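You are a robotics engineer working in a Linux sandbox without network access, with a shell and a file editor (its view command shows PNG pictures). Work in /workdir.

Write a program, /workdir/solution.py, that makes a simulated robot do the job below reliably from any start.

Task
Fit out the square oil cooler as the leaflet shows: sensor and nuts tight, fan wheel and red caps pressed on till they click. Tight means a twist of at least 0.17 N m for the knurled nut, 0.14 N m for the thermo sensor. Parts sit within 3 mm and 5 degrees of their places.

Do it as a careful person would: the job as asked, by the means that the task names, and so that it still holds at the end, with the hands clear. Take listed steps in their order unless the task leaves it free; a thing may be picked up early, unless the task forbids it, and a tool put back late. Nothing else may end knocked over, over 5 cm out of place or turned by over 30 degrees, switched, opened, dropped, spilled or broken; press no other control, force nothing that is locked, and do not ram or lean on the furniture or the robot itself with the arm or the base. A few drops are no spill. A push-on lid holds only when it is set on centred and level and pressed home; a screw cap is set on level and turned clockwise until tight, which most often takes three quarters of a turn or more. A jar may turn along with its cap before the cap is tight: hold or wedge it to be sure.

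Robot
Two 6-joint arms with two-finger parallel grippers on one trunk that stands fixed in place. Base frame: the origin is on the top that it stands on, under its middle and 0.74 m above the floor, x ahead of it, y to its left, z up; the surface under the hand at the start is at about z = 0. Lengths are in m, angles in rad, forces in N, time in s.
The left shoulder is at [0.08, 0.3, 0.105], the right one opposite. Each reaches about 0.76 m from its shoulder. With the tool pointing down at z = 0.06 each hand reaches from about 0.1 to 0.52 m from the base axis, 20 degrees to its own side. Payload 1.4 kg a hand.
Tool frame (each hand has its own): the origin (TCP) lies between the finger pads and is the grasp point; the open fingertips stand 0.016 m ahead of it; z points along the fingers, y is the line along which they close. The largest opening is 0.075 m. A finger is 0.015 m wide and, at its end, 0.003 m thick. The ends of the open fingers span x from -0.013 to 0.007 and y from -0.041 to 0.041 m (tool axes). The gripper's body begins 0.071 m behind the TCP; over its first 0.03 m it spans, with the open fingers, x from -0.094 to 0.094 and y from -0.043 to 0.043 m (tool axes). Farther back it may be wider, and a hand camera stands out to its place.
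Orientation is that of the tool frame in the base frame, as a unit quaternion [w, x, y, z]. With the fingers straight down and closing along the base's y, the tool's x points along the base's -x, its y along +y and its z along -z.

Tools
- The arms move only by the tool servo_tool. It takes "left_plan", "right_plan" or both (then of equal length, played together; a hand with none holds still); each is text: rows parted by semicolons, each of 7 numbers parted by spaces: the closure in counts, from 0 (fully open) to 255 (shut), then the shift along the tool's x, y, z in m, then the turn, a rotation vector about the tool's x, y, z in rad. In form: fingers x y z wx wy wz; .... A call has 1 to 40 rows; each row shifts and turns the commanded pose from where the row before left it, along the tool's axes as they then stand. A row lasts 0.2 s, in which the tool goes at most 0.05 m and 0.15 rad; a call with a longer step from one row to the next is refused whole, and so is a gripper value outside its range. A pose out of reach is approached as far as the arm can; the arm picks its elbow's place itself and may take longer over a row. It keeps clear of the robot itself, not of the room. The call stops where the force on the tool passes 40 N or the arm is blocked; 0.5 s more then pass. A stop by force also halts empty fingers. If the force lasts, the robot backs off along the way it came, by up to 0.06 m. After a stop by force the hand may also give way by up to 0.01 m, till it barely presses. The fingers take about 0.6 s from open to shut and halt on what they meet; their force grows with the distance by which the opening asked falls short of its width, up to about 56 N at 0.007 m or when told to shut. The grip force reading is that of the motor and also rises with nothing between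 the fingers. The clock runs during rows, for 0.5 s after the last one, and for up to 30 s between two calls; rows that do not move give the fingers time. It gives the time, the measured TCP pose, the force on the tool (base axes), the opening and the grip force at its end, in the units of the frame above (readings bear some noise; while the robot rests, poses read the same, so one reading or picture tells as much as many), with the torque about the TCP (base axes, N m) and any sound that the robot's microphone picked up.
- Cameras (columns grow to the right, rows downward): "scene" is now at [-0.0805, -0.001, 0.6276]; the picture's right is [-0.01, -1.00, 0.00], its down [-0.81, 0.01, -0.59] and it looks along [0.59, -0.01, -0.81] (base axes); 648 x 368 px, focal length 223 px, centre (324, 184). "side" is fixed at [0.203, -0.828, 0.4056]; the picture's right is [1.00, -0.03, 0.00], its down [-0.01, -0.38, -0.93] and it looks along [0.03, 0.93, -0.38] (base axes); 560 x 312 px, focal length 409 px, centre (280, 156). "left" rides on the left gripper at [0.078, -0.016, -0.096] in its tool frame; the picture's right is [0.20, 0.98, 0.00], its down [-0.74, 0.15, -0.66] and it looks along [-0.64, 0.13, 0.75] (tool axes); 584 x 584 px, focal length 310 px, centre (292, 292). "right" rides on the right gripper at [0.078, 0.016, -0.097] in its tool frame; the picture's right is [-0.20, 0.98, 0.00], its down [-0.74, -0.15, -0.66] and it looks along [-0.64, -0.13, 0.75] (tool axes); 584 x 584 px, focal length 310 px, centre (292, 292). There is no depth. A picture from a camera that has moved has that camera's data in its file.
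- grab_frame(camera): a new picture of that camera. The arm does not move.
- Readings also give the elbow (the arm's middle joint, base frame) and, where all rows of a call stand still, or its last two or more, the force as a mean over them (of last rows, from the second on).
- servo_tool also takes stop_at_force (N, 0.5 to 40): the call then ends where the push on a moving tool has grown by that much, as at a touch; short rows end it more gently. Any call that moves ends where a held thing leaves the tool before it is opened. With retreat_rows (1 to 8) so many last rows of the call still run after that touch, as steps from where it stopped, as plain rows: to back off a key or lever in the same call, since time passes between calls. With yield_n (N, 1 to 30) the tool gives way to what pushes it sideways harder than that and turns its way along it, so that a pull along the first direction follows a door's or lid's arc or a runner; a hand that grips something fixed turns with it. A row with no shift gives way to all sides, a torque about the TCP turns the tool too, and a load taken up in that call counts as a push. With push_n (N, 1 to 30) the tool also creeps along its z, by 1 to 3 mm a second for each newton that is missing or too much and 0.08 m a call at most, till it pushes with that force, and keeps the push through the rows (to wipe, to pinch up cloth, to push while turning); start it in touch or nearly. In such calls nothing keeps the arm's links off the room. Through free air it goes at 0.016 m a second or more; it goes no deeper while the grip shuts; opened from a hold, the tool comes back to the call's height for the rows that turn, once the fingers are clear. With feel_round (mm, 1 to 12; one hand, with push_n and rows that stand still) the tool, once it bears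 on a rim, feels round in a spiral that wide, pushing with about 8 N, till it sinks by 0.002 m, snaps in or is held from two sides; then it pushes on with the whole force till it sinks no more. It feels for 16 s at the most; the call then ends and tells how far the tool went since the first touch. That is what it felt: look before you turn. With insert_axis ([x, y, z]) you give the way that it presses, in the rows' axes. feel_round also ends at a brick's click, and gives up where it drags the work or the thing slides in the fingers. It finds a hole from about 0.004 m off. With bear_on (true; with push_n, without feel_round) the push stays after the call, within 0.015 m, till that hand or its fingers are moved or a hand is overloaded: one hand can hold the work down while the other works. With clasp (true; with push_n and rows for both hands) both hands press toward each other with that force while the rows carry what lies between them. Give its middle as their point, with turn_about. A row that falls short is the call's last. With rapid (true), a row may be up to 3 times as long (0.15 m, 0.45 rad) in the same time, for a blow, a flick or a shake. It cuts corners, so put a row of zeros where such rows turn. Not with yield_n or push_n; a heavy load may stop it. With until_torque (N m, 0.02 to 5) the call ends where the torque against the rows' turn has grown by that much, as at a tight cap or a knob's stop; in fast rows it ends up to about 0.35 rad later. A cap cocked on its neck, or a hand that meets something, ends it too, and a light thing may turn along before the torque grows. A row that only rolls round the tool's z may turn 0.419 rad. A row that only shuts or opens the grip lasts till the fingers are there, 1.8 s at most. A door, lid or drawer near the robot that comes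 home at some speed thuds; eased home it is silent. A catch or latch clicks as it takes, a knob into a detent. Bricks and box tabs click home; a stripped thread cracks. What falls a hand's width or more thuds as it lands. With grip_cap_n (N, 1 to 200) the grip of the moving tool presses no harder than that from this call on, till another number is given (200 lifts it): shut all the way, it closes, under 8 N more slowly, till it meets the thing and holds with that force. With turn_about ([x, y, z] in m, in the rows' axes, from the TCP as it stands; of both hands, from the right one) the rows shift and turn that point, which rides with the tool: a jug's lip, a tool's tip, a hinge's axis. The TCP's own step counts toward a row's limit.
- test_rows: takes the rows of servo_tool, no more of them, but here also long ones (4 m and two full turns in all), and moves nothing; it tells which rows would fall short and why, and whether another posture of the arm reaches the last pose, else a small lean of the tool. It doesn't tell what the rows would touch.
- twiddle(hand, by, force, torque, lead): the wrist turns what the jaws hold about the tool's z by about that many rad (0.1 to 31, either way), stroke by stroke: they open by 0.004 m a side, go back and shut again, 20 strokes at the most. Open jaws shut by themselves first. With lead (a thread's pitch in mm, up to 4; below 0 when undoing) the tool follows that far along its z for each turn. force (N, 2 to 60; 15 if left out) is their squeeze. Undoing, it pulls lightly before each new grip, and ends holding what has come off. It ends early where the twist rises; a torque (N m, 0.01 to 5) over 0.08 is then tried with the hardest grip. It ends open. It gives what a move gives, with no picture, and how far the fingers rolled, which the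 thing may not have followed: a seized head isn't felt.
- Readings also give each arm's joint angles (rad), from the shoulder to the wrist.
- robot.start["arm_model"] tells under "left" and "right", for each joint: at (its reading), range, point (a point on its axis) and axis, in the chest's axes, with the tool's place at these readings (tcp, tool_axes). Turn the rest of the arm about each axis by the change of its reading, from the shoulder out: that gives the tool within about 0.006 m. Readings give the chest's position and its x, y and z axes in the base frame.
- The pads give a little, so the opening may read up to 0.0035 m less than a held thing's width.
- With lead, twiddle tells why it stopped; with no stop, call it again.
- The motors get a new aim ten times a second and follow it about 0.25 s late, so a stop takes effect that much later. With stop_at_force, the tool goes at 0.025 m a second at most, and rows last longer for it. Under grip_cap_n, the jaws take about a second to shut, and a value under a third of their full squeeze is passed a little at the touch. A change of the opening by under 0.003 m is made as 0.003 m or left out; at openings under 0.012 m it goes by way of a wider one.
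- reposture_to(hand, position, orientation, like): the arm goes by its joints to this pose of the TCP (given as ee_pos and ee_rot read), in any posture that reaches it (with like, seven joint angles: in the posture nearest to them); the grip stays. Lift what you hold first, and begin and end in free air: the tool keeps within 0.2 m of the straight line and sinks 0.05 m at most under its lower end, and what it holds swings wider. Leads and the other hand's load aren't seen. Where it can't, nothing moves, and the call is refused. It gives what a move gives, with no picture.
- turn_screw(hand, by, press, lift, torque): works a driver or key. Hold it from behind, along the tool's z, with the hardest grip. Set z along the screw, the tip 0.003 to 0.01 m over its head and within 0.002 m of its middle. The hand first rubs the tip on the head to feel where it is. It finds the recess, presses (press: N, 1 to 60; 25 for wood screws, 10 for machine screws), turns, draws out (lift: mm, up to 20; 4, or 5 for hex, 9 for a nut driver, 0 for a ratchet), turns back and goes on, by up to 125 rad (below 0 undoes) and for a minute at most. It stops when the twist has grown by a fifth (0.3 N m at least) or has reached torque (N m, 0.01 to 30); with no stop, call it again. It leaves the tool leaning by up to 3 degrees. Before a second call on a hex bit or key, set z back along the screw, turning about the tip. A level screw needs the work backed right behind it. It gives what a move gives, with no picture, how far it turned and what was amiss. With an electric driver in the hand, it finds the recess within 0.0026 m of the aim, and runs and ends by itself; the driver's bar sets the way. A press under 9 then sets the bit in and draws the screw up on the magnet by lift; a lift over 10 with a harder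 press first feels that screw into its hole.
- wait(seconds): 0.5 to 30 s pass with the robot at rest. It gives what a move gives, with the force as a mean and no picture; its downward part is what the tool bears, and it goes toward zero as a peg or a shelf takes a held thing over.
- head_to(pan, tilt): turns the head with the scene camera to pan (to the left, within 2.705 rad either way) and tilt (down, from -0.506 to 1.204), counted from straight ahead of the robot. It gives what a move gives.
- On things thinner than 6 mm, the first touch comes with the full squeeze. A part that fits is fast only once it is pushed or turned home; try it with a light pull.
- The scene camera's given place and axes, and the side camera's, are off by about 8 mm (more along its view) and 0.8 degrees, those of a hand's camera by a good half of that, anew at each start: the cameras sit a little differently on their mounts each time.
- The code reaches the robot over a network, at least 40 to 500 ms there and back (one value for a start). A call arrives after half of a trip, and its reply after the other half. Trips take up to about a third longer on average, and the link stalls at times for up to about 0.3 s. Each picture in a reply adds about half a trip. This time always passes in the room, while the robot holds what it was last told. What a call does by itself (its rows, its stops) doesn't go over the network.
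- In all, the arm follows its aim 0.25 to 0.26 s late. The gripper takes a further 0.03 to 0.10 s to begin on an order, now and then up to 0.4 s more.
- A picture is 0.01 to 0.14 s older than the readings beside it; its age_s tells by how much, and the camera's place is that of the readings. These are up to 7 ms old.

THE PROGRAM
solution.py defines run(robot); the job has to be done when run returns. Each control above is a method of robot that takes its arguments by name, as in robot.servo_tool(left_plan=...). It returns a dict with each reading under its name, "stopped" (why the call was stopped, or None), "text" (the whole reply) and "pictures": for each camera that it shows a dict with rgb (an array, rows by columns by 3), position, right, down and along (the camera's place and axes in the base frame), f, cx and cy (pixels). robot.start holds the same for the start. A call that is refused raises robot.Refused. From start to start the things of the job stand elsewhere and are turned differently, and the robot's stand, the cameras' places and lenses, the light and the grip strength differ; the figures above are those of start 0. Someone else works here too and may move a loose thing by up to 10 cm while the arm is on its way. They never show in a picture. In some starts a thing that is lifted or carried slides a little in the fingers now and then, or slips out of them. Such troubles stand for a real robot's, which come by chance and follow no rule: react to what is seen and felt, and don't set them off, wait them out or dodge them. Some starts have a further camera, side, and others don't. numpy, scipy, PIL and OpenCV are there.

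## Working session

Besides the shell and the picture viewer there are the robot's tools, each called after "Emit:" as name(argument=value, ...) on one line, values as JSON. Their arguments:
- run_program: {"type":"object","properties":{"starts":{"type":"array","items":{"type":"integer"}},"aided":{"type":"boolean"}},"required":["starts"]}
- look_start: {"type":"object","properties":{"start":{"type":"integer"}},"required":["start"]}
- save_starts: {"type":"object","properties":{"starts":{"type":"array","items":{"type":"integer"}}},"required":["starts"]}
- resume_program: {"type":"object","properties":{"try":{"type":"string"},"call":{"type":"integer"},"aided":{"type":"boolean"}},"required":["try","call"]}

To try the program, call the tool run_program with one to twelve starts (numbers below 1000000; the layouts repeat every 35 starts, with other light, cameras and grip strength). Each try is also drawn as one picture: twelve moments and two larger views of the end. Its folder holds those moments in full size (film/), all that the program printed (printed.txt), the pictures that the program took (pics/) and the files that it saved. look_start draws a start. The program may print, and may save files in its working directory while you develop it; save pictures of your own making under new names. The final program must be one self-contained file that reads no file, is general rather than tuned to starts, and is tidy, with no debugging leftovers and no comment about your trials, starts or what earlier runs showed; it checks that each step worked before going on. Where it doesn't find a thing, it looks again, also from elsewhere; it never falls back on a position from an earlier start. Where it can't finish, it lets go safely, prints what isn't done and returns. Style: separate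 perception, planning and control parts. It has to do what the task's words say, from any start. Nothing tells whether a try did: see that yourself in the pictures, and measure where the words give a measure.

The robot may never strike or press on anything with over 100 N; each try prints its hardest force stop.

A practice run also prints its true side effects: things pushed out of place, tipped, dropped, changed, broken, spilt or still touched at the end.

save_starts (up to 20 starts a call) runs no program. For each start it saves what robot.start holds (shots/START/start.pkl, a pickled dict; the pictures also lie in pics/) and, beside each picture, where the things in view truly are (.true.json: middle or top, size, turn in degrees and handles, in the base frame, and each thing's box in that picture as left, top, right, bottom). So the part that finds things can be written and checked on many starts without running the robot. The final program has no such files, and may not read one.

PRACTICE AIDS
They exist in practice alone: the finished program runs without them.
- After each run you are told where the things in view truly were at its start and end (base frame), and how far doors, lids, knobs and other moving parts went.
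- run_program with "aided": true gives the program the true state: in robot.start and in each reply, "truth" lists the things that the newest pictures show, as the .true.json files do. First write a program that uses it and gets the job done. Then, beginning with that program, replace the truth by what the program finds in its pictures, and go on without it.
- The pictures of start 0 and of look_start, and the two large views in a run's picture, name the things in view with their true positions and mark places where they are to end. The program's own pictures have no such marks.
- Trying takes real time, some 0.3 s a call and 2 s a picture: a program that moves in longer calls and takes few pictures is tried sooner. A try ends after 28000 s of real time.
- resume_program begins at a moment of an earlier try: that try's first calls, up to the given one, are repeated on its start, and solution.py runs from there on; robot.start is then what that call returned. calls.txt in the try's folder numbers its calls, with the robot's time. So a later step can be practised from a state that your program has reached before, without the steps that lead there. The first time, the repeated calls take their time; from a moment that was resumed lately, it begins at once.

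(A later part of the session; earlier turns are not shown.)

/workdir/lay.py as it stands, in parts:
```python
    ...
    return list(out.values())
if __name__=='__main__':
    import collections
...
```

View /workdir/v/a.png

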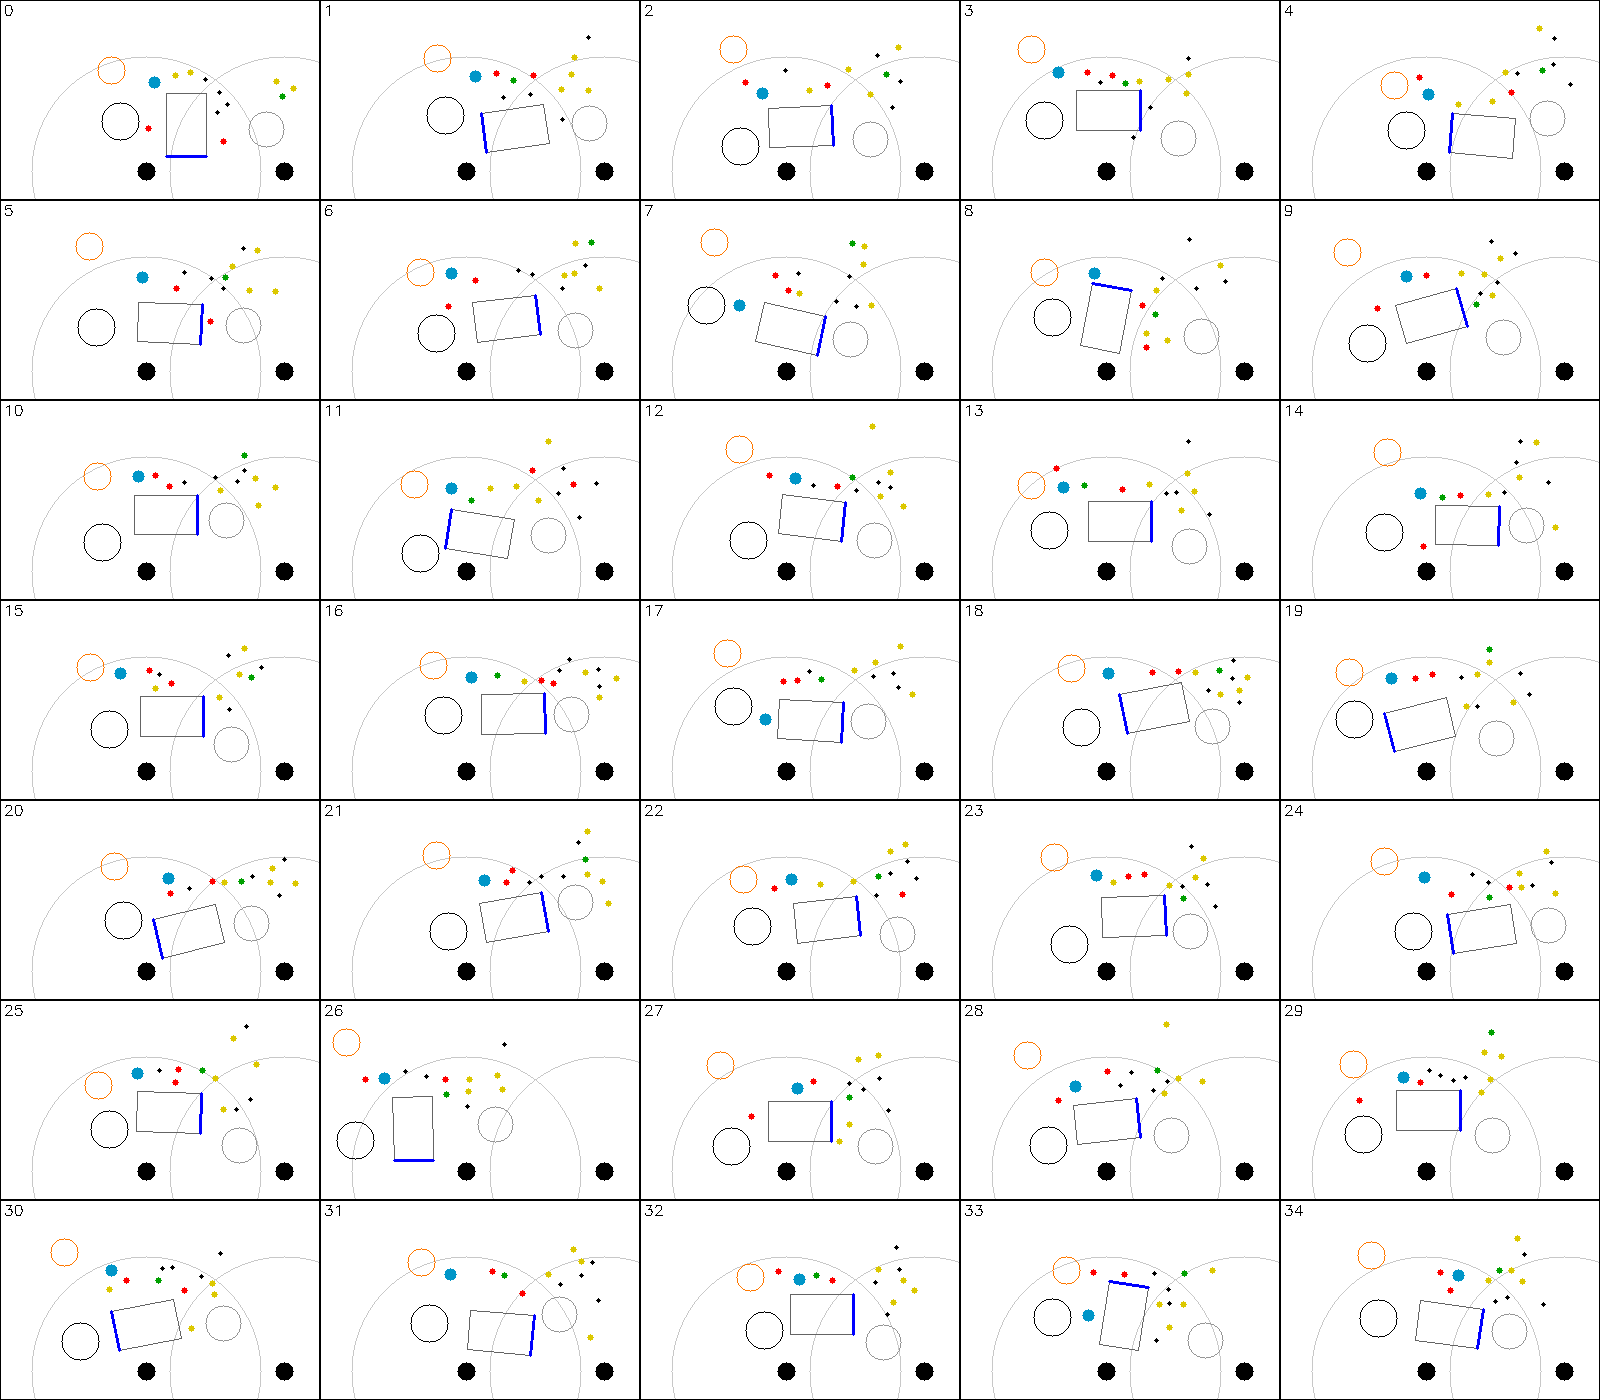

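```bash
cd /workdir && cat > solution.py <<'E'
import numpy as np, os, time, sys
from scipy.spatial.transform import Rotation as Rot
def pose(r,h):
    q=r[h+'_ee_rot']; return np.array(r[h+'_ee_pos']), Rot.from_quat([q[1],q[2],q[3],q[0]]).as_matrix()
DOWN=np.diag([-1.,1,-1])
def ori(yaw=0,pitch=0,roll=0):
    return Rot.from_euler('z',yaw,degrees=True).as_matrix()@Rot.from_euler('y',-pitch,degrees=True).as_matrix()@DOWN@Rot.from_euler('z',roll,degrees=True).as_matrix()
def rows(p,R,p1,R1,g,step=.03,ang=.12):
    rv=Rot.from_matrix(R.T@R1).as_rotvec()
    n=int(max(1,np.ceil(np.linalg.norm(p1-p)/step),np.ceil(np.linalg.norm(rv)/ang)))
    out=[]
    for i in range(n):
        Ri=R@Rot.from_rotvec(rv*i/n).as_matrix()
        out.append([g,*(Ri.T@(p1-p)/n),*(rv/n)])
    return out
def txt(rs): return '; '.join('%d '%r[0]+' '.join('%.5f'%v for v in r[1:]) for r in rs)
def run(robot):
    print(os.getcwd(),os.listdir('.'),sys.version)
    st={'r':robot.start}
    def go(h,p1,R1,g=0):
        p,R=pose(st['r'],h); p1=np.array(p1,float)
        r=robot.servo_tool(**{h+'_plan':txt(rows(p,R,p1,R1,g))}); st['r']=r
        p,R=pose(r,h)
        print('go',p1,'err',np.round((p-p1)*1000,1),np.round(np.degrees(Rot.from_matrix(R@R1.T).as_rotvec()),2),r['stopped'],r['time'],list(r['pictures']))
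        return r
    r=go('left',[.35,.25,.25],ori(0,20)); print(r['text']); print(r.keys())
    for i in range(3):
        r=robot.servo_tool(left_plan='0 0 0 0 0 0 0');print(r['left_ee_pos'],r['left_ee_rot'],r['time']); st['r']=r
    for i in range(6):
        r=robot.servo_tool(left_plan='0 0 0.001 0 0 0 0');print(r['left_ee_pos'],r['left_ee_rot'],r['time']); st['r']=r
    for p,yaw,pit in [([.42,.12,.27],-10,50),([.5,.2,.29],0,55),([.5,.1,.29],0,55),([.5,-.03,.29],0,55),([.48,-.03,.2],0,50),([.48,.08,.2],0,50),([.48,.2,.2],0,50),([.49,.17,.16],0,30),([.49,0,.16],0,30)]:
        go('left',p,ori(yaw,pit))
        r=robot.grab_frame(camera='left')
    print(r['text'],r.keys())
    print(robot.test_rows(left_plan='0 0 0 0.5 0 0 0')['text'])
E
```

```text
(no output)
```

Emit:
run_program(starts=[0], aided=true)

```text
start 0: the program ran to its end; ended at 25 s after 29 calls; force stops 0; side effects: none; picture: runs/003_start0/film.png
truly, at the start (base frame, m): square oil cooler middle [0.262, 0.125, 0.069], turned 180.0 degrees; fan shroud middle [0.276, 0.411, 0.03], turned -175.0 degrees; fan motor middle [0.445, 0.263, 0.02], turned 154.0 degrees; fan guard middle [0.243, -0.223, 0.009], turned 75.0 degrees; rubber spacer middle [0.459, 0.041, 0.006], turned -30.0 degrees; rubber spacer middle [0.352, -0.054, 0.006], turned 100.0 degrees; rubber spacer middle [0.316, -0.013, 0.006], turned -168.0 degrees; rubber spacer middle [0.404, -0.021, 0.006], turned -141.0 degrees; fan wheel middle [0.497, 0.45, 0.012], turned -87.0 degrees; knurled nut middle [0.475, 0.173, 0.008], turned -56.0 degrees; knurled nut middle [0.418, -0.341, 0.008], turned 57.0 degrees; knurled nut middle [0.487, 0.108, 0.008], turned 65.0 degrees; knurled nut middle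 [0.452, -0.266, 0.008], turned -95.0 degrees; port cap middle [0.246, 0.289, 0.008], turned -82.0 degrees; port cap middle [0.191, -0.036, 0.008], turned -151.0 degrees; thermo sensor middle [0.386, -0.292, 0.018], turned 96.0 degrees
truly, at the end (base frame, m): square oil cooler middle [0.262, 0.125, 0.069], turned 180.0 degrees; fan shroud middle [0.276, 0.411, 0.03], turned -175.0 degrees; fan motor middle [0.445, 0.263, 0.02], turned 154.0 degrees; fan guard middle [0.243, -0.223, 0.009], turned 75.0 degrees; rubber spacer middle [0.459, 0.041, 0.006], turned -30.0 degrees; rubber spacer middle [0.352, -0.054, 0.006], turned 100.0 degrees; rubber spacer middle [0.316, -0.013, 0.006], turned -168.0 degrees; rubber spacer middle [0.404, -0.021, 0.006], turned -141.0 degrees; fan wheel middle [0.497, 0.45, 0.012], turned -87.0 degrees; knurled nut middle [0.475, 0.173, 0.008], turned -56.0 degrees; knurled nut middle [0.418, -0.341, 0.008], turned 57.0 degrees; knurled nut middle [0.487, 0.108, 0.008], turned 65.0 degrees; knurled nut middle [0.452, -0.266, 0.008], turned -95.0 degrees; port cap middle [0.191, -0.036, 0.008], turned -151.0 degrees; thermo sensor middle [0.386, -0.292, 0.018], turned 96.0 degrees; burnt insulator middle [0.42, -0.41, 0.016], turned 90.0 degrees
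idth: 0.0749
left_grip_force: 0.1
left_joint angles: [0.18, 0.061, 0.0, 1.262, 1.489, 1.623, 0.173]
left_elbow: [0.0959, 0.2929, 0.3688]
right_ee_pos: [0.3941, -0.2953, 0.1259]
right_ee_rot: [-0.012, 0.001, 1.0, 0.003]
right_wrist_force: [0.5, -0.4, 0.9]
right_ft_torque: [0.01, 0.01, 0.01]
right_width: 0.0749
right_grip_force: 0.1
right_joint angles: [0.009, 0.442, 0.0, 1.286, 1.44, 1.564, 0.01]
right_elbow: [0.1931, -0.299, 0.344]
left joints allow a turn about the tool's z of: [2.269, -1.92]
chest position: [0.0002, 0.0001, 0.1052]
chest axes: [[1.0, 0.0, 0.0], [0.0, 1.0, 0.0], [0.0, 0.0, 1.0]]
head pan, tilt: [-0.012, 0.939]
dict_keys(['stopped', 'text', 'time', 'left_ee_pos', 'left_ee_rot', 'left_wrist_force', 'left_ft_torque', 'left_width', 'left_grip_force', 'left_joint angles', 'left_elbow', 'right_ee_pos', 'right_ee_rot', 'right_wrist_force', 'right_ft_torque', 'right_width', 'right_grip_force', 'right_joint angles', 'right_elbow', "left joints allow a turn about the tool's z of", 'chest position', 'chest axes', 'head pan, tilt', 'truth', 'pictures'])
[0.351, 0.2483, 0.2462] [0.168, 0.0, 0.986, -0.003] 2.6
[0.351, 0.2483, 0.2463] [0.168, 0.0, 0.986, -0.003] 3.4
[0.351, 0.2482, 0.2463] [0.168, 0.0, 0.986, -0.003] 4.2
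[0.3509, 0.2489, 0.2461] [0.168, -0.001, 0.986, -0.003] 5.1
[0.3514, 0.2497, 0.2461] [0.168, -0.002, 0.986, -0.003] 5.9
[0.3509, 0.2508, 0.2466] [0.169, -0.001, 0.986, -0.002] 6.8
[0.3502, 0.2518, 0.2483] [0.172, 0.0, 0.985, -0.002] 7.6
[0.3504, 0.2533, 0.2482] [0.171, -0.001, 0.985, -0.002] 8.4
[0.3503, 0.255, 0.2481] [0.171, -0.001, 0.985, -0.001] 9.3
go [0.42 0.12 0.27] err [-1.6  0.5  2.5] [-0.16  0.13  0.04] None 11.1 []
go [0.5  0.2  0.29] err [-3.1 -0.2  0.4] [ 0.26 -0.13  0.  ] None 12.7 []
go [0.5  0.1  0.29] err [3.3 2.  3.2] [-0.2  -0.79 -0.36] None 14.3 []
go [ 0.5  -0.03  0.29] err [ 0.2 42.7 -0.3] [-0.1  -0.03 -0.31] None 16.0 []
go [ 0.48 -0.03  0.2 ] err [ 3.2 -0.5 -1.2] [ 0.06 -0.05  0.41] None 17.6 []
go [0.48 0.08 0.2 ] err [-0.8 -3.  -6.8] [0.57 0.82 0.14] None 19.2 []
go [0.48 0.2  0.2 ] err [-1.6 -0.9 -0.5] [-0.1  -0.05 -0.05] None 21.1 []
go [0.49 0.17 0.16] err [0.3 6.3 7.9] [-0.2  -1.43  0.3 ] None 22.5 []
go [0.49 0.   0.16] err [-1.3 14.4 11.6] [-1.6  -0.96 -0.67] None 24.5 []
taken dict_keys(['stopped', 'text', 'taken', 'truth', 'pictures'])
left hand would fall short: row 1 (row 1: the arm can't take that pose from this posture; short by 0.311 m and 0.0 rad; no clear posture reaches the last pose from here)
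```

```bash
cd /workdir; ls runs/003_start0 runs/003_start0/*/; head -c 900 runs/003_start0/printed.txt; head -5 runs/003_start0/calls.txt | cut -c1-200
```

```text
runs/003_start0:
calls.txt
film
film.png
pics
printed.txt
solution.py

runs/003_start0/film/:
00_0s.png
01_0s.png
02_5s.png
03_5s.png
04_11s.png
05_11s.png
06_16s.png
07_16s.png
08_21s.png
09_21s.png
10_25s.png
11_25s.png

runs/003_start0/pics/:
000_left.json
000_left.png
000_right.json
000_right.png
000_scene.json
000_scene.png
000_side.json
000_side.png
014_left.json
014_left.png
016_left.json
016_left.png
018_left.json
018_left.png
020_left.json
020_left.png
023_left.json
023_left.png
025_left.json
025_left.png
027_left.json
027_left.png
030_left.json
030_left.png
032_left.json
032_left.png
/workdir/runs/003_start0 ['.link', 'solution.py', 'printed.txt', 'pics'] 3.13.15 (main, Aug  5 2026, 12:25:43) [GCC 15.3.0]
go [0.35 0.25 0.25] err [ 1.4 -1.8 -4.9] [-0.34  0.89 -0.06] None 1.8 []
time: 1.8
left_ee_pos: [0.3514, 0.2482, 0.2451]
left_ee_rot: [0.166, 0.0, 0.986, -0.003]
left_wrist_force: [4.5, -0.1, 3.0]
left_ft_torque: [0.0, 0.04, 0.0]
left_width: 0.0749
left_grip_force: 0.1
left_joint angles: [0.18, 0.061, 0.0, 1.262, 1.489, 1.623, 0.173]
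left_elbow: [0.0959, 0.2929, 0.3688]
right_ee_pos: [0.3941, -0.2953, 0.1259]
right_ee_rot: [-0.012, 0.001, 1.0, 0.003]
right_wrist_force: [0.5, -0.4, 0.9]
right_ft_torque: [0.01, 0.01, 0.01]
right_width: 0.0749
right_grip_force: 0.1
right_joint angles: [0.009, 0.442, 0.0, 1.286, 1.44, 1.564, 0.01]
right_elbow: [0.1931, -0.299, 0.344]
left joints allow a turn about the tool's z of: [2.269, -1.92]
chest position: [0.0002, 0.0001, 0.1052]
1 1.8 s servo_tool
2 2.6 s servo_tool
3 3.4 s servo_tool
4 4.2 s servo_tool
5 5.1 s servo_tool
```

View /workdir/runs/003_start0/film.png

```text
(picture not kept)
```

```bash
cd /workdir && cat > mont.py <<'E'
import sys,cv2,numpy as np
def mont(files,cols=3,scale=1.0,rot=False,crop=None,out='v/a.png',label=True):
    ims=[]
    for f in files:
        im=cv2.imread(f) if isinstance(f,str) else f
        if crop: im=im[crop[1]:crop[3],crop[0]:crop[2]]
        if rot: im=im[::-1,::-1]
        im=cv2.resize(np.ascontiguousarray(im),None,fx=scale,fy=scale,interpolation=cv2.INTER_CUBIC if scale>=1 else cv2.INTER_AREA)
        if label and isinstance(f,str): cv2.putText(im,f.split('/')[-1][:-4],(2,12),0,.45,(0,255,255),1)
        ims.append(im)
    h=max(i.shape[0] for i in ims);w=max(i.shape[1] for i in ims)
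    ims=[np.pad(i,((0,h-i.shape[0]),(0,w-i.shape[1]),(0,0))) for i in ims]
    cols=min(cols,len(ims))
    while len(ims)%cols: ims.append(np.zeros_like(ims[0]))
    cv2.imwrite(out,np.vstack([np.hstack(ims[i:i+cols]) for i in range(0,len(ims),cols)]))
if __name__=='__main__':
    import argparse
    p=argparse.ArgumentParser();p.add_argument('f',nargs='+');p.add_argument('-c',type=int,default=3);p.add_argument('-s',type=float,default=1);p.add_argument('-r',action='store_true');p.add_argument('-k');p.add_argument('-o',default='v/a.png')
    a=p.parse_args();mont(a.f,a.c,a.s,a.r,[int(v) for v in a.k.split(',')] if a.k else None,a.o)
E
python3 mont.py -r runs/003_start0/pics/0[1-3]*_left.png
```

```text
(no output)
```

View /workdir/v/a.png

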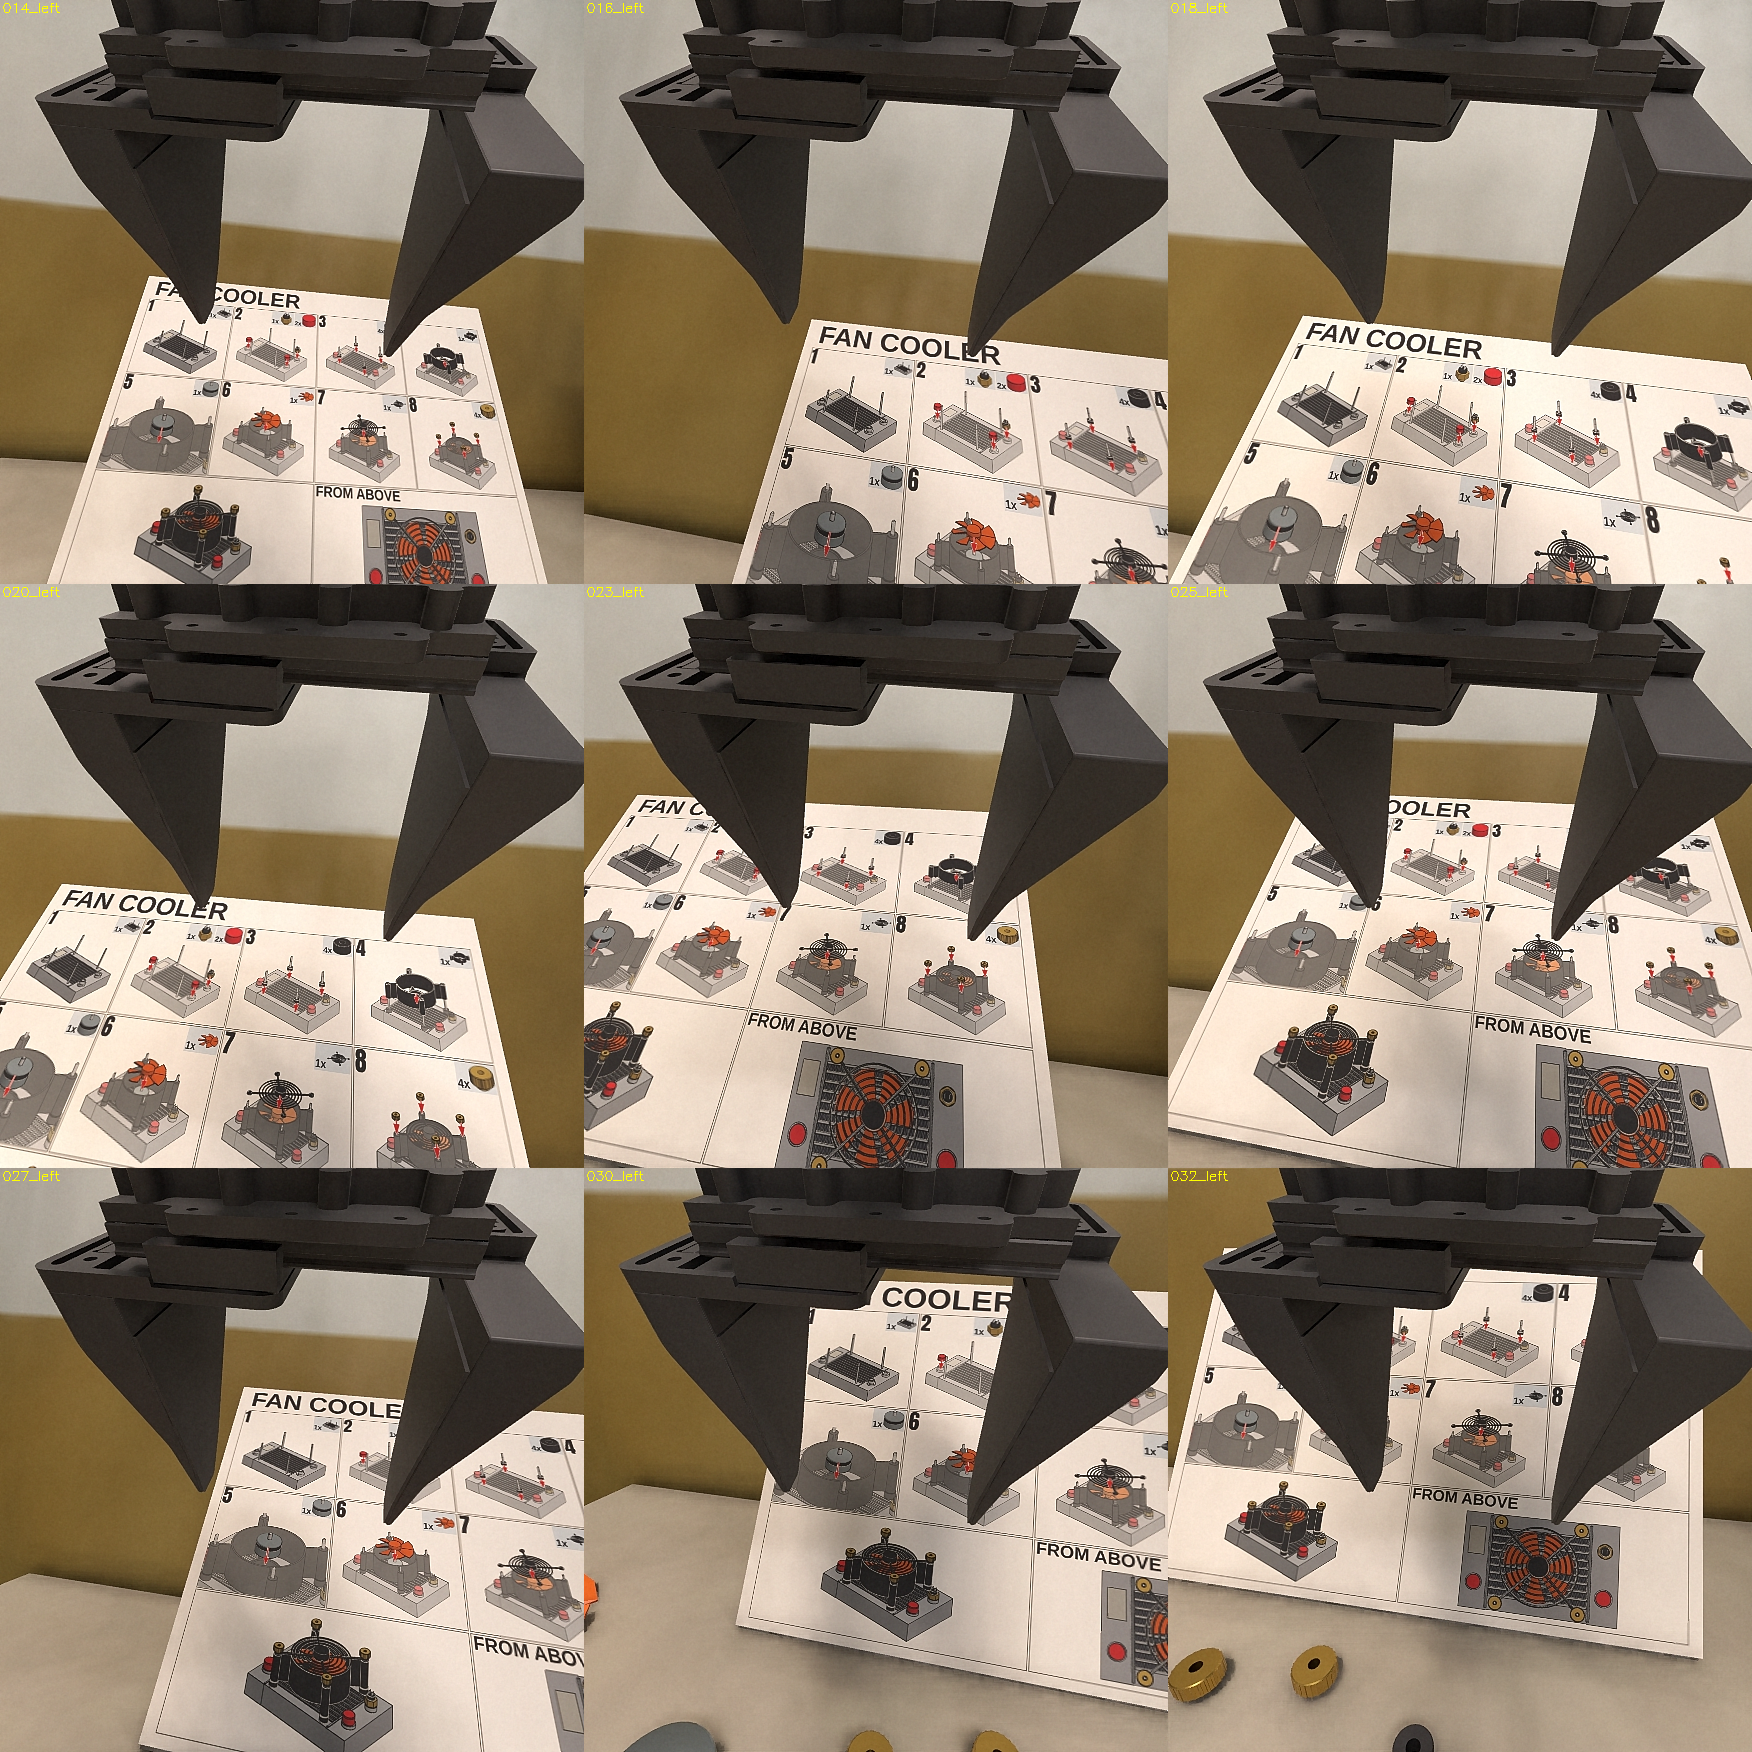

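```bash
cd /workdir && python3 -c "
import cv2,numpy as np
from mont import mont
L=lambda n:cv2.imread(f'runs/003_start0/pics/0{n}_left.png')[::-1,::-1]
mont([L(18)[350:510,210:370],L(18)[470:584,30:190],L(20)[380:540,360:520],L(20)[440:584,60:220],L(27)[424:584,235:395],L(32)[320:480,290:450]],3,3)
"
```

```text
(no output)
```

View /workdir/v/a.png

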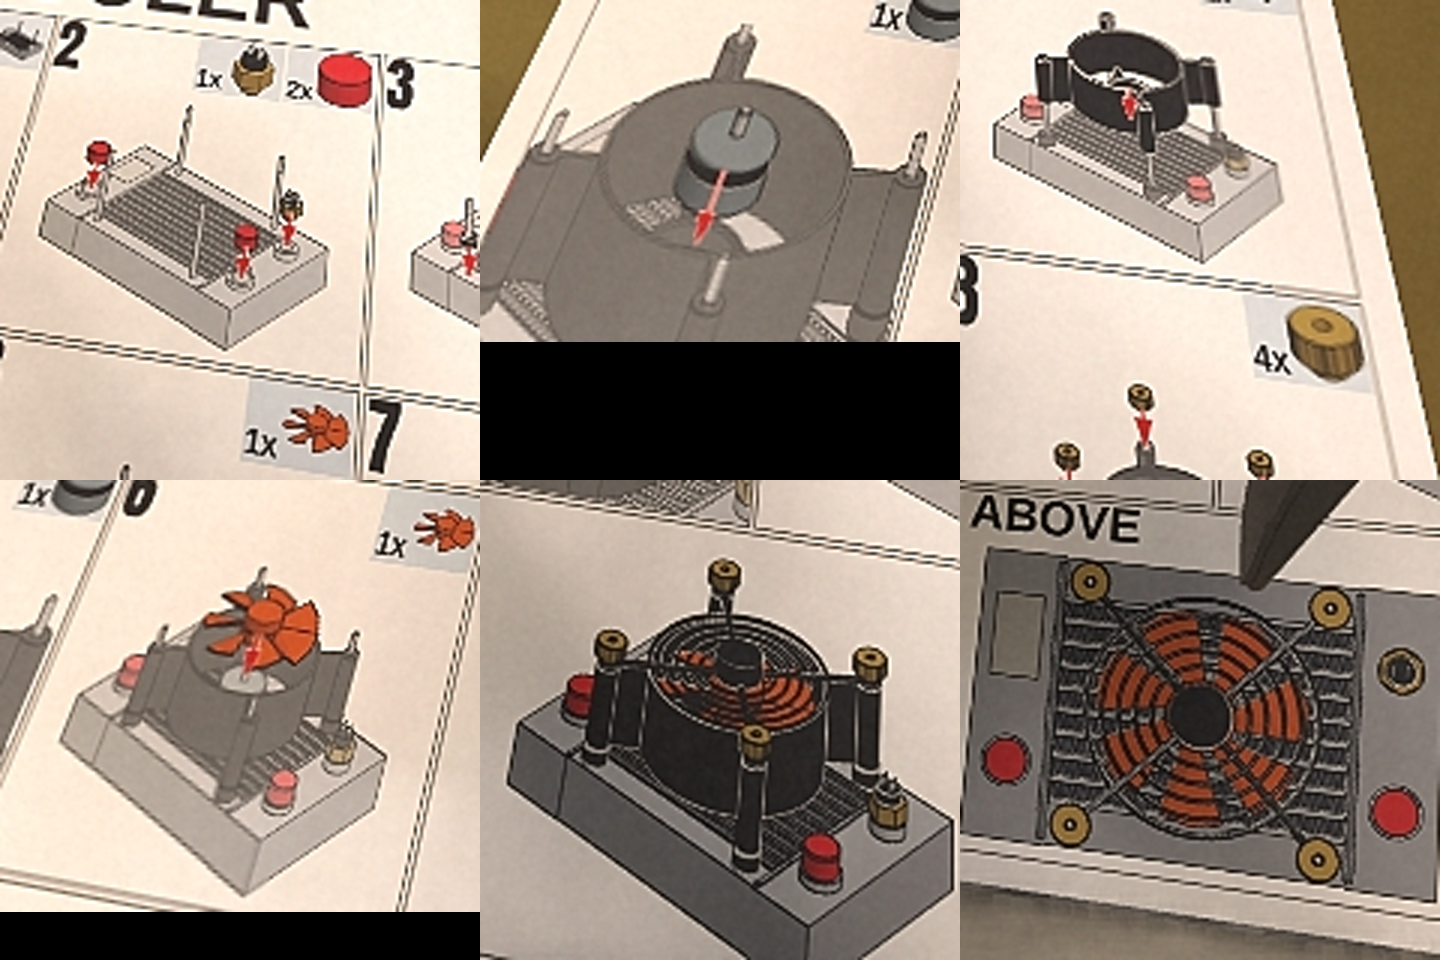

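```bash
cd /workdir && cat > kin.py <<'E'
import numpy as np
from scipy.spatial.transform import Rotation as Rot
def rotv(v):
    v=np.asarray(v,float);a=np.linalg.norm(v)
    if a<1e-12: return np.eye(3)
    x,y,z=v/a;K=np.array([[0,-z,y],[z,0,-x],[-y,x,0]])
    return np.eye(3)+np.sin(a)*K+(1-np.cos(a))*K@K
def logr(R): return Rot.from_matrix(R).as_rotvec()
DOWN=np.diag([-1.,1,-1])
def ori(yaw=0,pitch=0,roll=0):
    return rotv([0,0,np.radians(yaw)])@rotv([0,-np.radians(pitch),0])@DOWN@rotv([0,0,np.radians(roll)])
J=[0,1,3,4,5,6]
class Arm:
    def __init__(s,start,h):
        m=start['arm_model'][h];c=np.array(start['chest position'])
        s.at=np.array(m['at'])[J];s.rng=np.array(m['range'])[J];s.pt=np.array(m['point'])[J]+c
        s.ax=np.array(m['axis'])[J];s.ax/=np.linalg.norm(s.ax,axis=1)[:,None]
        s.tcp=np.array(m['tcp'])+c;s.R=Rot.from_matrix(np.array(m['tool_axes']).T).as_matrix()
    def fk(s,q,jac=False):
        R=np.eye(3);t=np.zeros(3);A=[];P=[]
        for i in range(6):
            A.append(R@s.ax[i]);P.append(R@s.pt[i]+t)
            Ri=rotv(s.ax[i]*(q[i]-s.at[i]));t=t+R@(s.pt[i]-Ri@s.pt[i]);R=R@Ri
        p=R@s.tcp+t;R=R@s.R
        if jac:
            A=np.array(A);P=np.array(P)
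            return p,R,np.vstack([np.cross(A,p-P).T,A.T]),A,P
        return p,R
    def ik(s,p1,R1,q=None):
        q=s.at.copy() if q is None else q.copy()
        for i in range(60):
            p,R,Jm,_,_=s.fk(q,True);e=np.r_[p1-p,logr(R1@R.T)]
            if np.linalg.norm(e)<1e-5:break
            d=Jm.T@np.linalg.solve(Jm@Jm.T+1e-5*np.eye(6),e);q+=d*min(1,.4/np.abs(d).max())
        return q,np.linalg.norm(e)
if __name__=='__main__':
    import pickle
    np.set_printoptions(precision=4,suppress=True,linewidth=170)
    d=pickle.load(open('shots/0/start.pkl','rb'))
    for h in('left','right'):
        a=Arm(d,h);p,R,_,A,P=a.fk(np.array([0,0,np.pi/2,0,np.pi/2,0]),True);print(p,R,A,P,sep='\n')
    a=Arm(d,'left')
    rs=np.arange(.08,.75,.04);print('    ',' '.join('%4d'%(r*1000) for r in rs))
    for z in[.01,.04,.06,.1,.14,.15,.16,.17,.18,.19,.2,.22,.25,.3]:
        row=[]
        for r in rs:
            for pit in range(0,70,1):
                q,e=a.ik(np.array([.06+r,.3,z]),ori(0,pit))
                if e<1e-4 and (q>a.rng[:,0]).all() and (q<a.rng[:,1]).all():break
            row.append(pit)
        print('%4d'%(z*1000),' '.join('%4d'%v for v in row))
E
python3 kin.py; python3 -c "
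import pickle
for s in range(0,40,4):
    d=pickle.load(open(f'shots/{s}/start.pkl','rb'));print(d['chest position'],d['left_ee_pos'],d['head pan, tilt'],d['pictures']['scene']['position'],d['pictures'].get('side',{}).get('position'))
"
```

```text
[0.5655 0.3001 0.3852]
[[-0.0001  0.      1.    ]
 [ 0.0001  1.     -0.    ]
 [-1.      0.0001 -0.0001]]
[[ 0.      0.     -1.    ]
 [ 0.      1.      0.    ]
 [ 0.      1.     -0.    ]
 [ 0.      1.      0.    ]
 [ 0.0002 -0.      1.    ]
 [-1.      0.      0.0001]]
[[0.0602 0.3001 0.0643]
 [0.0802 0.3001 0.1052]
 [0.0802 0.3001 0.3692]
 [0.3252 0.3    0.4292]
 [0.3992 0.3001 0.4687]
 [0.4345 0.3001 0.4292]]
[ 0.5655 -0.2999  0.3853]
[[-0.      0.      1.    ]
 [ 0.0001  1.     -0.    ]
 [-1.      0.0001 -0.    ]]
[[ 0.  0.  1.]
 [-0.  1.  0.]
 [-0.  1. -0.]
 [-0.  1. -0.]
 [-0. -0. -1.]
 [ 1.  0. -0.]]
[[ 0.0602 -0.2999  0.0643]
 [ 0.0802 -0.2999  0.1052]
 [ 0.0802 -0.2999  0.3693]
 [ 0.3251 -0.2999  0.4293]
 [ 0.3992 -0.2999  0.4688]
 [ 0.4345 -0.2999  0.4292]]
       80  120  159  199  240  279  319  360  399  439  479  519  559  599  639  679  719
  10    0    0    0    0    0    0    0    0    0    0    3   12   21   30   40   49   61
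  40    0    0    0    0    0    0    0    0    0    0    5   14   23   32   41   51   62
  60    0    0    0    0    0    0    0    0    0    0    7   16   25   34   43   52   63
 100    0    0    0    0    0    0    0    0    0    5   12   20   29   38   46   56   66
 140    2    0    0    0    0    0    0    0    5   10   17   25   33   42   50   59   69
 150    8    0    0    0    0    0    0    2    7   12   18   27   35   43   51   60   69
 160   14    1    0    0    0    0    0    4    8   13   20   28   36   44   52   61   69
 170   19    5    0    0    0    0    2    6   10   15   21   29   37   45   53   62   69
 180   23    9    3    1    1    2    4    8   12   17   23   31   39   46   55   63   69
 190   26   13    7    4    3    4    6    9   13   18   24   32   40   48   56   65   69
 200   30   17   10    7    6    7    8   11   15   20   26   34   41   49   57   66   69
 220   35   24   16   12   11   11   13   15   19   23   29   37   44   52   60   68   69
 250   43   32   25   20   18   18   19   21   24   29   35   42   49   56   64   69   69
 300   52   43   37   33   30   29   29   31   34   38   44   50   57   63   69   69   69
[0.0002, 0.0001, 0.1052] [0.3973, 0.2953, 0.1226] [-0.012, 0.939] [-0.0805 -0.001   0.6276] [ 0.203  -0.828   0.4056]
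[0.0, 0.0002, 0.105] [0.3964, 0.2955, 0.121] [0.208, 0.99] [-0.0856  0.0157  0.6237] [-0.1989 -1.0322  0.5902]
[0.0002, 0.0001, 0.105] [0.3986, 0.2952, 0.1157] [0.408, 1.012] [-0.0918  0.0295  0.622 ] [-0.2504 -0.5452  0.4773]
[-0.0002, -0.0, 0.105] [0.3949, 0.2954, 0.1246] [0.344, 1.107] [-0.0966  0.0226  0.6154] [-0.1639 -1.0347  0.4718]
[-0.0, -0.0, 0.1051] [0.3923, 0.2951, 0.1216] [0.248, 1.026] [-0.0889  0.0179  0.621 ] [-0.0269 -0.7854  0.3457]
[0.0, 0.0001, 0.1049] [0.3962, 0.2955, 0.1229] [-0.017, 1.154] [-0.0965 -0.0011  0.6123] [ 0.1558 -0.8519  0.3297]
[-0.0, 0.0002, 0.1052] [0.3964, 0.2954, 0.1212] [0.246, 1.058] [-0.091   0.0173  0.6188] [ 0.1131 -0.7875  0.3941]
[0.0, -0.0001, 0.105] [0.3969, 0.2953, 0.1208] [0.597, 0.997] [-0.0974  0.0424  0.6232] [-0.2137  0.9866  0.4927]
[-0.0, 0.0, 0.1048] [0.3983, 0.2953, 0.1194] [0.216, 0.955] [-0.0834  0.0168  0.6264] [-0.0895 -1.0966  0.381 ]
[-0.0002, -0.0001, 0.105] [0.3974, 0.2956, 0.1253] [0.021, 0.949] [-0.0812  0.0017  0.6269] [-0.2945 -1.0245  0.3827]
```

```bash
cd /workdir && cat > dev.py <<'E'
import numpy as np, pickle
from kin import *
np.set_printoptions(precision=4,suppress=True,linewidth=170)
def pose(r,h):
    q=r[h+'_ee_rot']; return np.array(r[h+'_ee_pos']), Rot.from_quat([q[1],q[2],q[3],q[0]]).as_matrix()
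def txt(rs): return '; '.join('%d '%r[0]+' '.join('%.6f'%v for v in r[1:]) for r in rs)
LOG=[]
class Hand:
    def __init__(s,robot,h):
        s.robot=robot;s.h=h;s.r=robot.start
        st=robot.start if 'arm_model' in robot.start else pickle.load(open('/workdir/shots/0/start.pkl','rb'))
        s.arm=Arm(st,h);s.p,s.R=pose(s.r,h);s.g=0
    def q(s): return np.array(s.r[s.h+'_joint angles'])[J]
    def rows(s,p1,R1,step=.03,ang=.12):
        p,R=s.p,s.R;p1=np.array(p1,float)
        rv=logr(R.T@R1)
        n=int(max(1,np.ceil(np.linalg.norm(p1-p)/step),np.ceil(np.linalg.norm(rv)/ang)))
        out=[[s.g,*((R@rotv(rv*i/n)).T@(p1-p)/n),*(rv/n)] for i in range(n)]
        s.p,s.R=p1,R1
        return out
    def send(s,rs,**k):
        for i in range(0,len(rs),40):
            s.r=s.robot.servo_tool(**{s.h+'_plan':txt(rs[i:i+40])},**k)
        s.report();return s.r
    def report(s):
        p,R=pose(s.r,s.h);qc,e=s.arm.ik(s.p,s.R,s.q())
        known=('time','left','right','chest','head')
        extra=[l for l in s.r['text'].split('\n') if not l.startswith(known)]
        print('t',s.r['time'],'p',p,'e',np.round((p-s.p)*1000,1),'dq',np.round((s.q()-qc)*1000),'F',s.r[s.h+'_wrist_force'],s.r[s.h+'_ft_torque'],'w',s.r[s.h+'_width'],s.r[s.h+'_grip_force'],s.r['stopped'] or '',extra or '')
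        LOG.append(dict(kind='move',h=s.h,cmd=(s.p,s.R),qc=qc,q=s.q(),r={k:v for k,v in s.r.items() if k!='pictures'}))
    def go(s,p1,R1=None,hold=0,step=.03,ang=.12,**k):
        R1=s.R if R1 is None else R1
        return s.send(s.rows(p1,R1,step,ang)+[[s.g,0,0,0,0,0,0]]*hold,**k)
    def grip(s,g,**k):
        s.g=g;return s.send([[g,0,0,0,0,0,0]],**k)
    def snap(s,tag='',cam=None):
        r=s.robot.grab_frame(camera=cam or s.h)
        LOG.append(dict(kind='pic',tag=tag,h=s.h,cam=cam or s.h,pic=r['pictures'][cam or s.h],truth=r.get('truth'),q=s.q(),pose=pose(s.r,s.h),w=s.r[s.h+'_width']))
        return r
def save(): pickle.dump(LOG,open('log.pkl','wb'))
E
cat > solution.py <<'E'
import sys; sys.path.insert(0,'/workdir')
from dev import *
def run(robot):
    L=Hand(robot,'left')
    def at(x,y,z,pit,roll=0,dy=0,hold=2):
        yaw=np.degrees(np.arctan2(y-.3,x-.06))
        L.go([x,y,z],ori(yaw+dy,pit,roll),hold=hold)
    at(.43,.28,.07,0);L.snap('motor')
    at(.41,.29,.07,25);L.snap('motor')
    at(.47,.43,.07,10);L.snap('wheel')
    at(.45,.42,.06,35);L.snap('wheel')
    at(.3,.42,.12,0);L.snap('shroud')
    at(.28,.41,.09,0,60);L.snap('shroud')
    at(.28,.41,.15,15,-30);L.snap('shroud')
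    at(.24,.29,.12,0)
    at(.24,.29,.04,0);L.snap('cap')
    at(.24,.29,.18,10)
    for a in [(.24,.15,.2,15,0),(.28,.11,.18,5,0),(.28,.11,.18,5,60),(.28,.11,.18,5,-60),(.26,.12,.25,25,0),(.2,.12,.17,8,30),(.33,.12,.17,8,-30),(.3,.1,.22,18,100),(.3,.1,.22,18,-100),(.22,.16,.18,30,0)]:
        at(*a);L.snap('cooler')
    for g in(80,160,200,255,0):
        L.grip(g);L.snap('grip')
    at(.35,-.03,.18,20)
    at(.33,-.02,.05,5);L.snap('spacer')
    at(.33,-.02,.18,20)
    at(.35,.3,.18,20)
    R=Hand(robot,'right')
    R.go([.38,-.29,.06],ori(0,0),hold=2);R.snap('sensor')
    R.go([.375,-.292,.04],ori(0,35),hold=2);R.snap('sensor')
    R.go([.33,-.27,.09],ori(0,10),hold=2)
    R.go([.27,-.21,.09],ori(20,0),hold=2);R.snap('guard')
    R.go([.24,-.223,.05],ori(20,10),hold=2);R.snap('guard')
    save()
E
```

```text
(no output)
```

Emit:
run_program(starts=[0], aided=true)

```text
start 0: the program ran to its end; ended at 79 s after 62 calls; force stops 1, the hardest at 40 N; side effects: none; picture: runs/004_start0/film.png
truly, at the start (base frame, m): square oil cooler middle [0.262, 0.125, 0.069], turned 180.0 degrees; fan shroud middle [0.276, 0.411, 0.03], turned -175.0 degrees; fan motor middle [0.445, 0.263, 0.02], turned 154.0 degrees; fan guard middle [0.243, -0.223, 0.009], turned 75.0 degrees; rubber spacer middle [0.459, 0.041, 0.006], turned -30.0 degrees; rubber spacer middle [0.352, -0.054, 0.006], turned 100.0 degrees; rubber spacer middle [0.316, -0.013, 0.006], turned -168.0 degrees; rubber spacer middle [0.404, -0.021, 0.006], turned -141.0 degrees; fan wheel middle [0.497, 0.45, 0.012], turned -87.0 degrees; knurled nut middle [0.475, 0.173, 0.008], turned -56.0 degrees; knurled nut middle [0.418, -0.341, 0.008], turned 57.0 degrees;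 knurled nut middle [0.487, 0.108, 0.008], turned 65.0 degrees; knurled nut middle [0.452, -0.266, 0.008], turned -95.0 degrees; port cap middle [0.246, 0.289, 0.008], turned -82.0 degrees; port cap middle [0.191, -0.036, 0.008], turned -151.0 degrees; thermo sensor middle [0.386, -0.292, 0.018], turned 96.0 degrees
truly, at the end (base frame, m): square oil cooler middle [0.264, 0.124, 0.069], turned 180.0 degrees; fan shroud middle [0.276, 0.411, 0.03], turned -175.0 degrees; fan motor middle [0.445, 0.263, 0.02], turned 154.0 degrees; fan guard middle [0.243, -0.223, 0.009], turned 75.0 degrees; rubber spacer middle [0.459, 0.041, 0.006], turned -30.0 degrees; rubber spacer middle [0.352, -0.054, 0.006], turned 100.0 degrees; rubber spacer middle [0.316, -0.013, 0.006], turned -168.0 degrees; rubber spacer middle [0.404, -0.021, 0.006], turned -141.0 degrees; fan wheel middle [0.497, 0.45, 0.012], turned -87.0 degrees; knurled nut middle [0.475, 0.173, 0.008], turned -56.0 degrees; knurled nut middle [0.418, -0.341, 0.008], turned 57.0 degrees; knurled nut middle [0.487, 0.108, 0.008], turned 65.0 degrees; knurled nut middle [0.452, -0.266, 0.008], turned -95.0 degrees; port cap middle [0.246, 0.289, 0.008], turned -82.0 degrees; port cap middle [0.191, -0.036, 0.008], turned -151.0 degrees; thermo sensor middle [0.386, -0.292, 0.018], turned 96.0 degrees
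1.] F [0.8, -1.2, 2.7] [0.02, 0.05, 0.08] w 0.0281 0.0  
t 57.8 p [0.2979 0.0984 0.2203] e [ 77.9 -61.6  40.3] dq [  137.   355.  -357.   223.    50. -2041.] F [0.8, -0.3, 0.8] [0.01, 0.04, 0.09] w 0.016 0.0  
t 59.2 p [0.298  0.0986 0.2203] e [ 78.  -61.4  40.3] dq [  135.   355.  -357.   223.    50. -2041.] F [1.4, -0.9, 0.7] [0.0, 0.05, 0.09] w 0.0 43.3  
t 60.9 p [0.2979 0.0985 0.2202] e [ 77.9 -61.5  40.2] dq [  137.   355.  -357.   223.    50. -2041.] F [1.0, -1.7, 0.7] [-0.03, 0.02, 0.09] w 0.0749 0.2  
t 63.7 p [0.1354 0.0776 0.0718] e [-214.6  107.6 -108.2] dq [  871.  -762.  1491.  -435.   431. -1282.] F [0.7, -1.3, 1.7] [0.02, -0.05, -0.04] w 0.0749 0.1  
t 64.9 p [0.152  0.0757 0.072 ] e [-178.    95.7   22. ] dq [  821.  -880.  1205.  -316.   508. -1345.] F [3.2, -0.4, 0.3] [0.03, -0.01, -0.05] w 0.0749 0.1 stopped in row 3 (left hand): the force on the tool passed its limit at 40 N (the readings are from after the stop); the commanded pose is now the measured one ['stops so far: 1, the hardest at 40 N', 'stopped in row 3 (left hand): the force on the tool passed its limit at 40 N (the readings are from after the stop); the commanded pose is now the measured one']
t 67.1 p [0.0814 0.0903 0.1787] e [-248.6  110.3   -1.3] dq [  994.  -758.   896.   126.   255. -1183.] F [0.6, 0.5, -1.6] [-0.05, -0.04, -0.01] w 0.0749 0.1  ['stops so far: 1, the hardest at 40 N']
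t 69.5 p [ 0.2397 -0.0434  0.2972] e [-110.3 -343.4  117.2] dq [ 1267.   344.  -780.   328.   171. -1213.] F [-1.6, 4.8, -5.3] [0.01, -0.04, 0.01] w 0.0749 0.0  ['stops so far: 1, the hardest at 40 N']
t 71.2 p [ 0.3819 -0.2902  0.0592] e [ 1.9 -0.2 -0.8] dq [ -1.  18. -21.  14.  -4.  -6.] F [3.4, 0.1, 0.4] [0.03, 0.03, -0.02] w 0.0749 0.0  ['stops so far: 1, the hardest at 40 N']
t 73.6 p [ 0.3747 -0.2912  0.0404] e [-0.3  0.8  0.4] dq [ -1.   5. -12.  15.  -8.   1.] F [2.3, 0.8, 0.4] [0.01, 0.05, -0.03] w 0.0749 0.1  ['stops so far: 1, the hardest at 40 N']
t 75.7 p [ 0.3282 -0.2709  0.0895] e [-1.8 -0.9 -0.5] dq [ -2. -12.  14.  -7.  -1.  -5.] F [-2.2, -0.6, -1.4] [-0.01, -0.04, 0.0] w 0.0749 0.0  ['stops so far: 1, the hardest at 40 N']
t 77.5 p [ 0.2733 -0.2097  0.0911] e [3.3 0.3 1.1] dq [ -3.  -8.  -1. -12.   3.   5.] F [0.1, -1.0, 0.0] [0.03, -0.05, -0.01] w 0.0749 0.0  ['stops so far: 1, the hardest at 40 N']
t 79.1 p [ 0.2408 -0.2224  0.0502] e [0.8 0.6 0.2] dq [-6.  7. -8.  3. -7. -1.] F [1.8, 1.1, 1.4] [0.0, 0.06, -0.02] w 0.0749 0.1  ['stops so far: 1, the hardest at 40 N']
```

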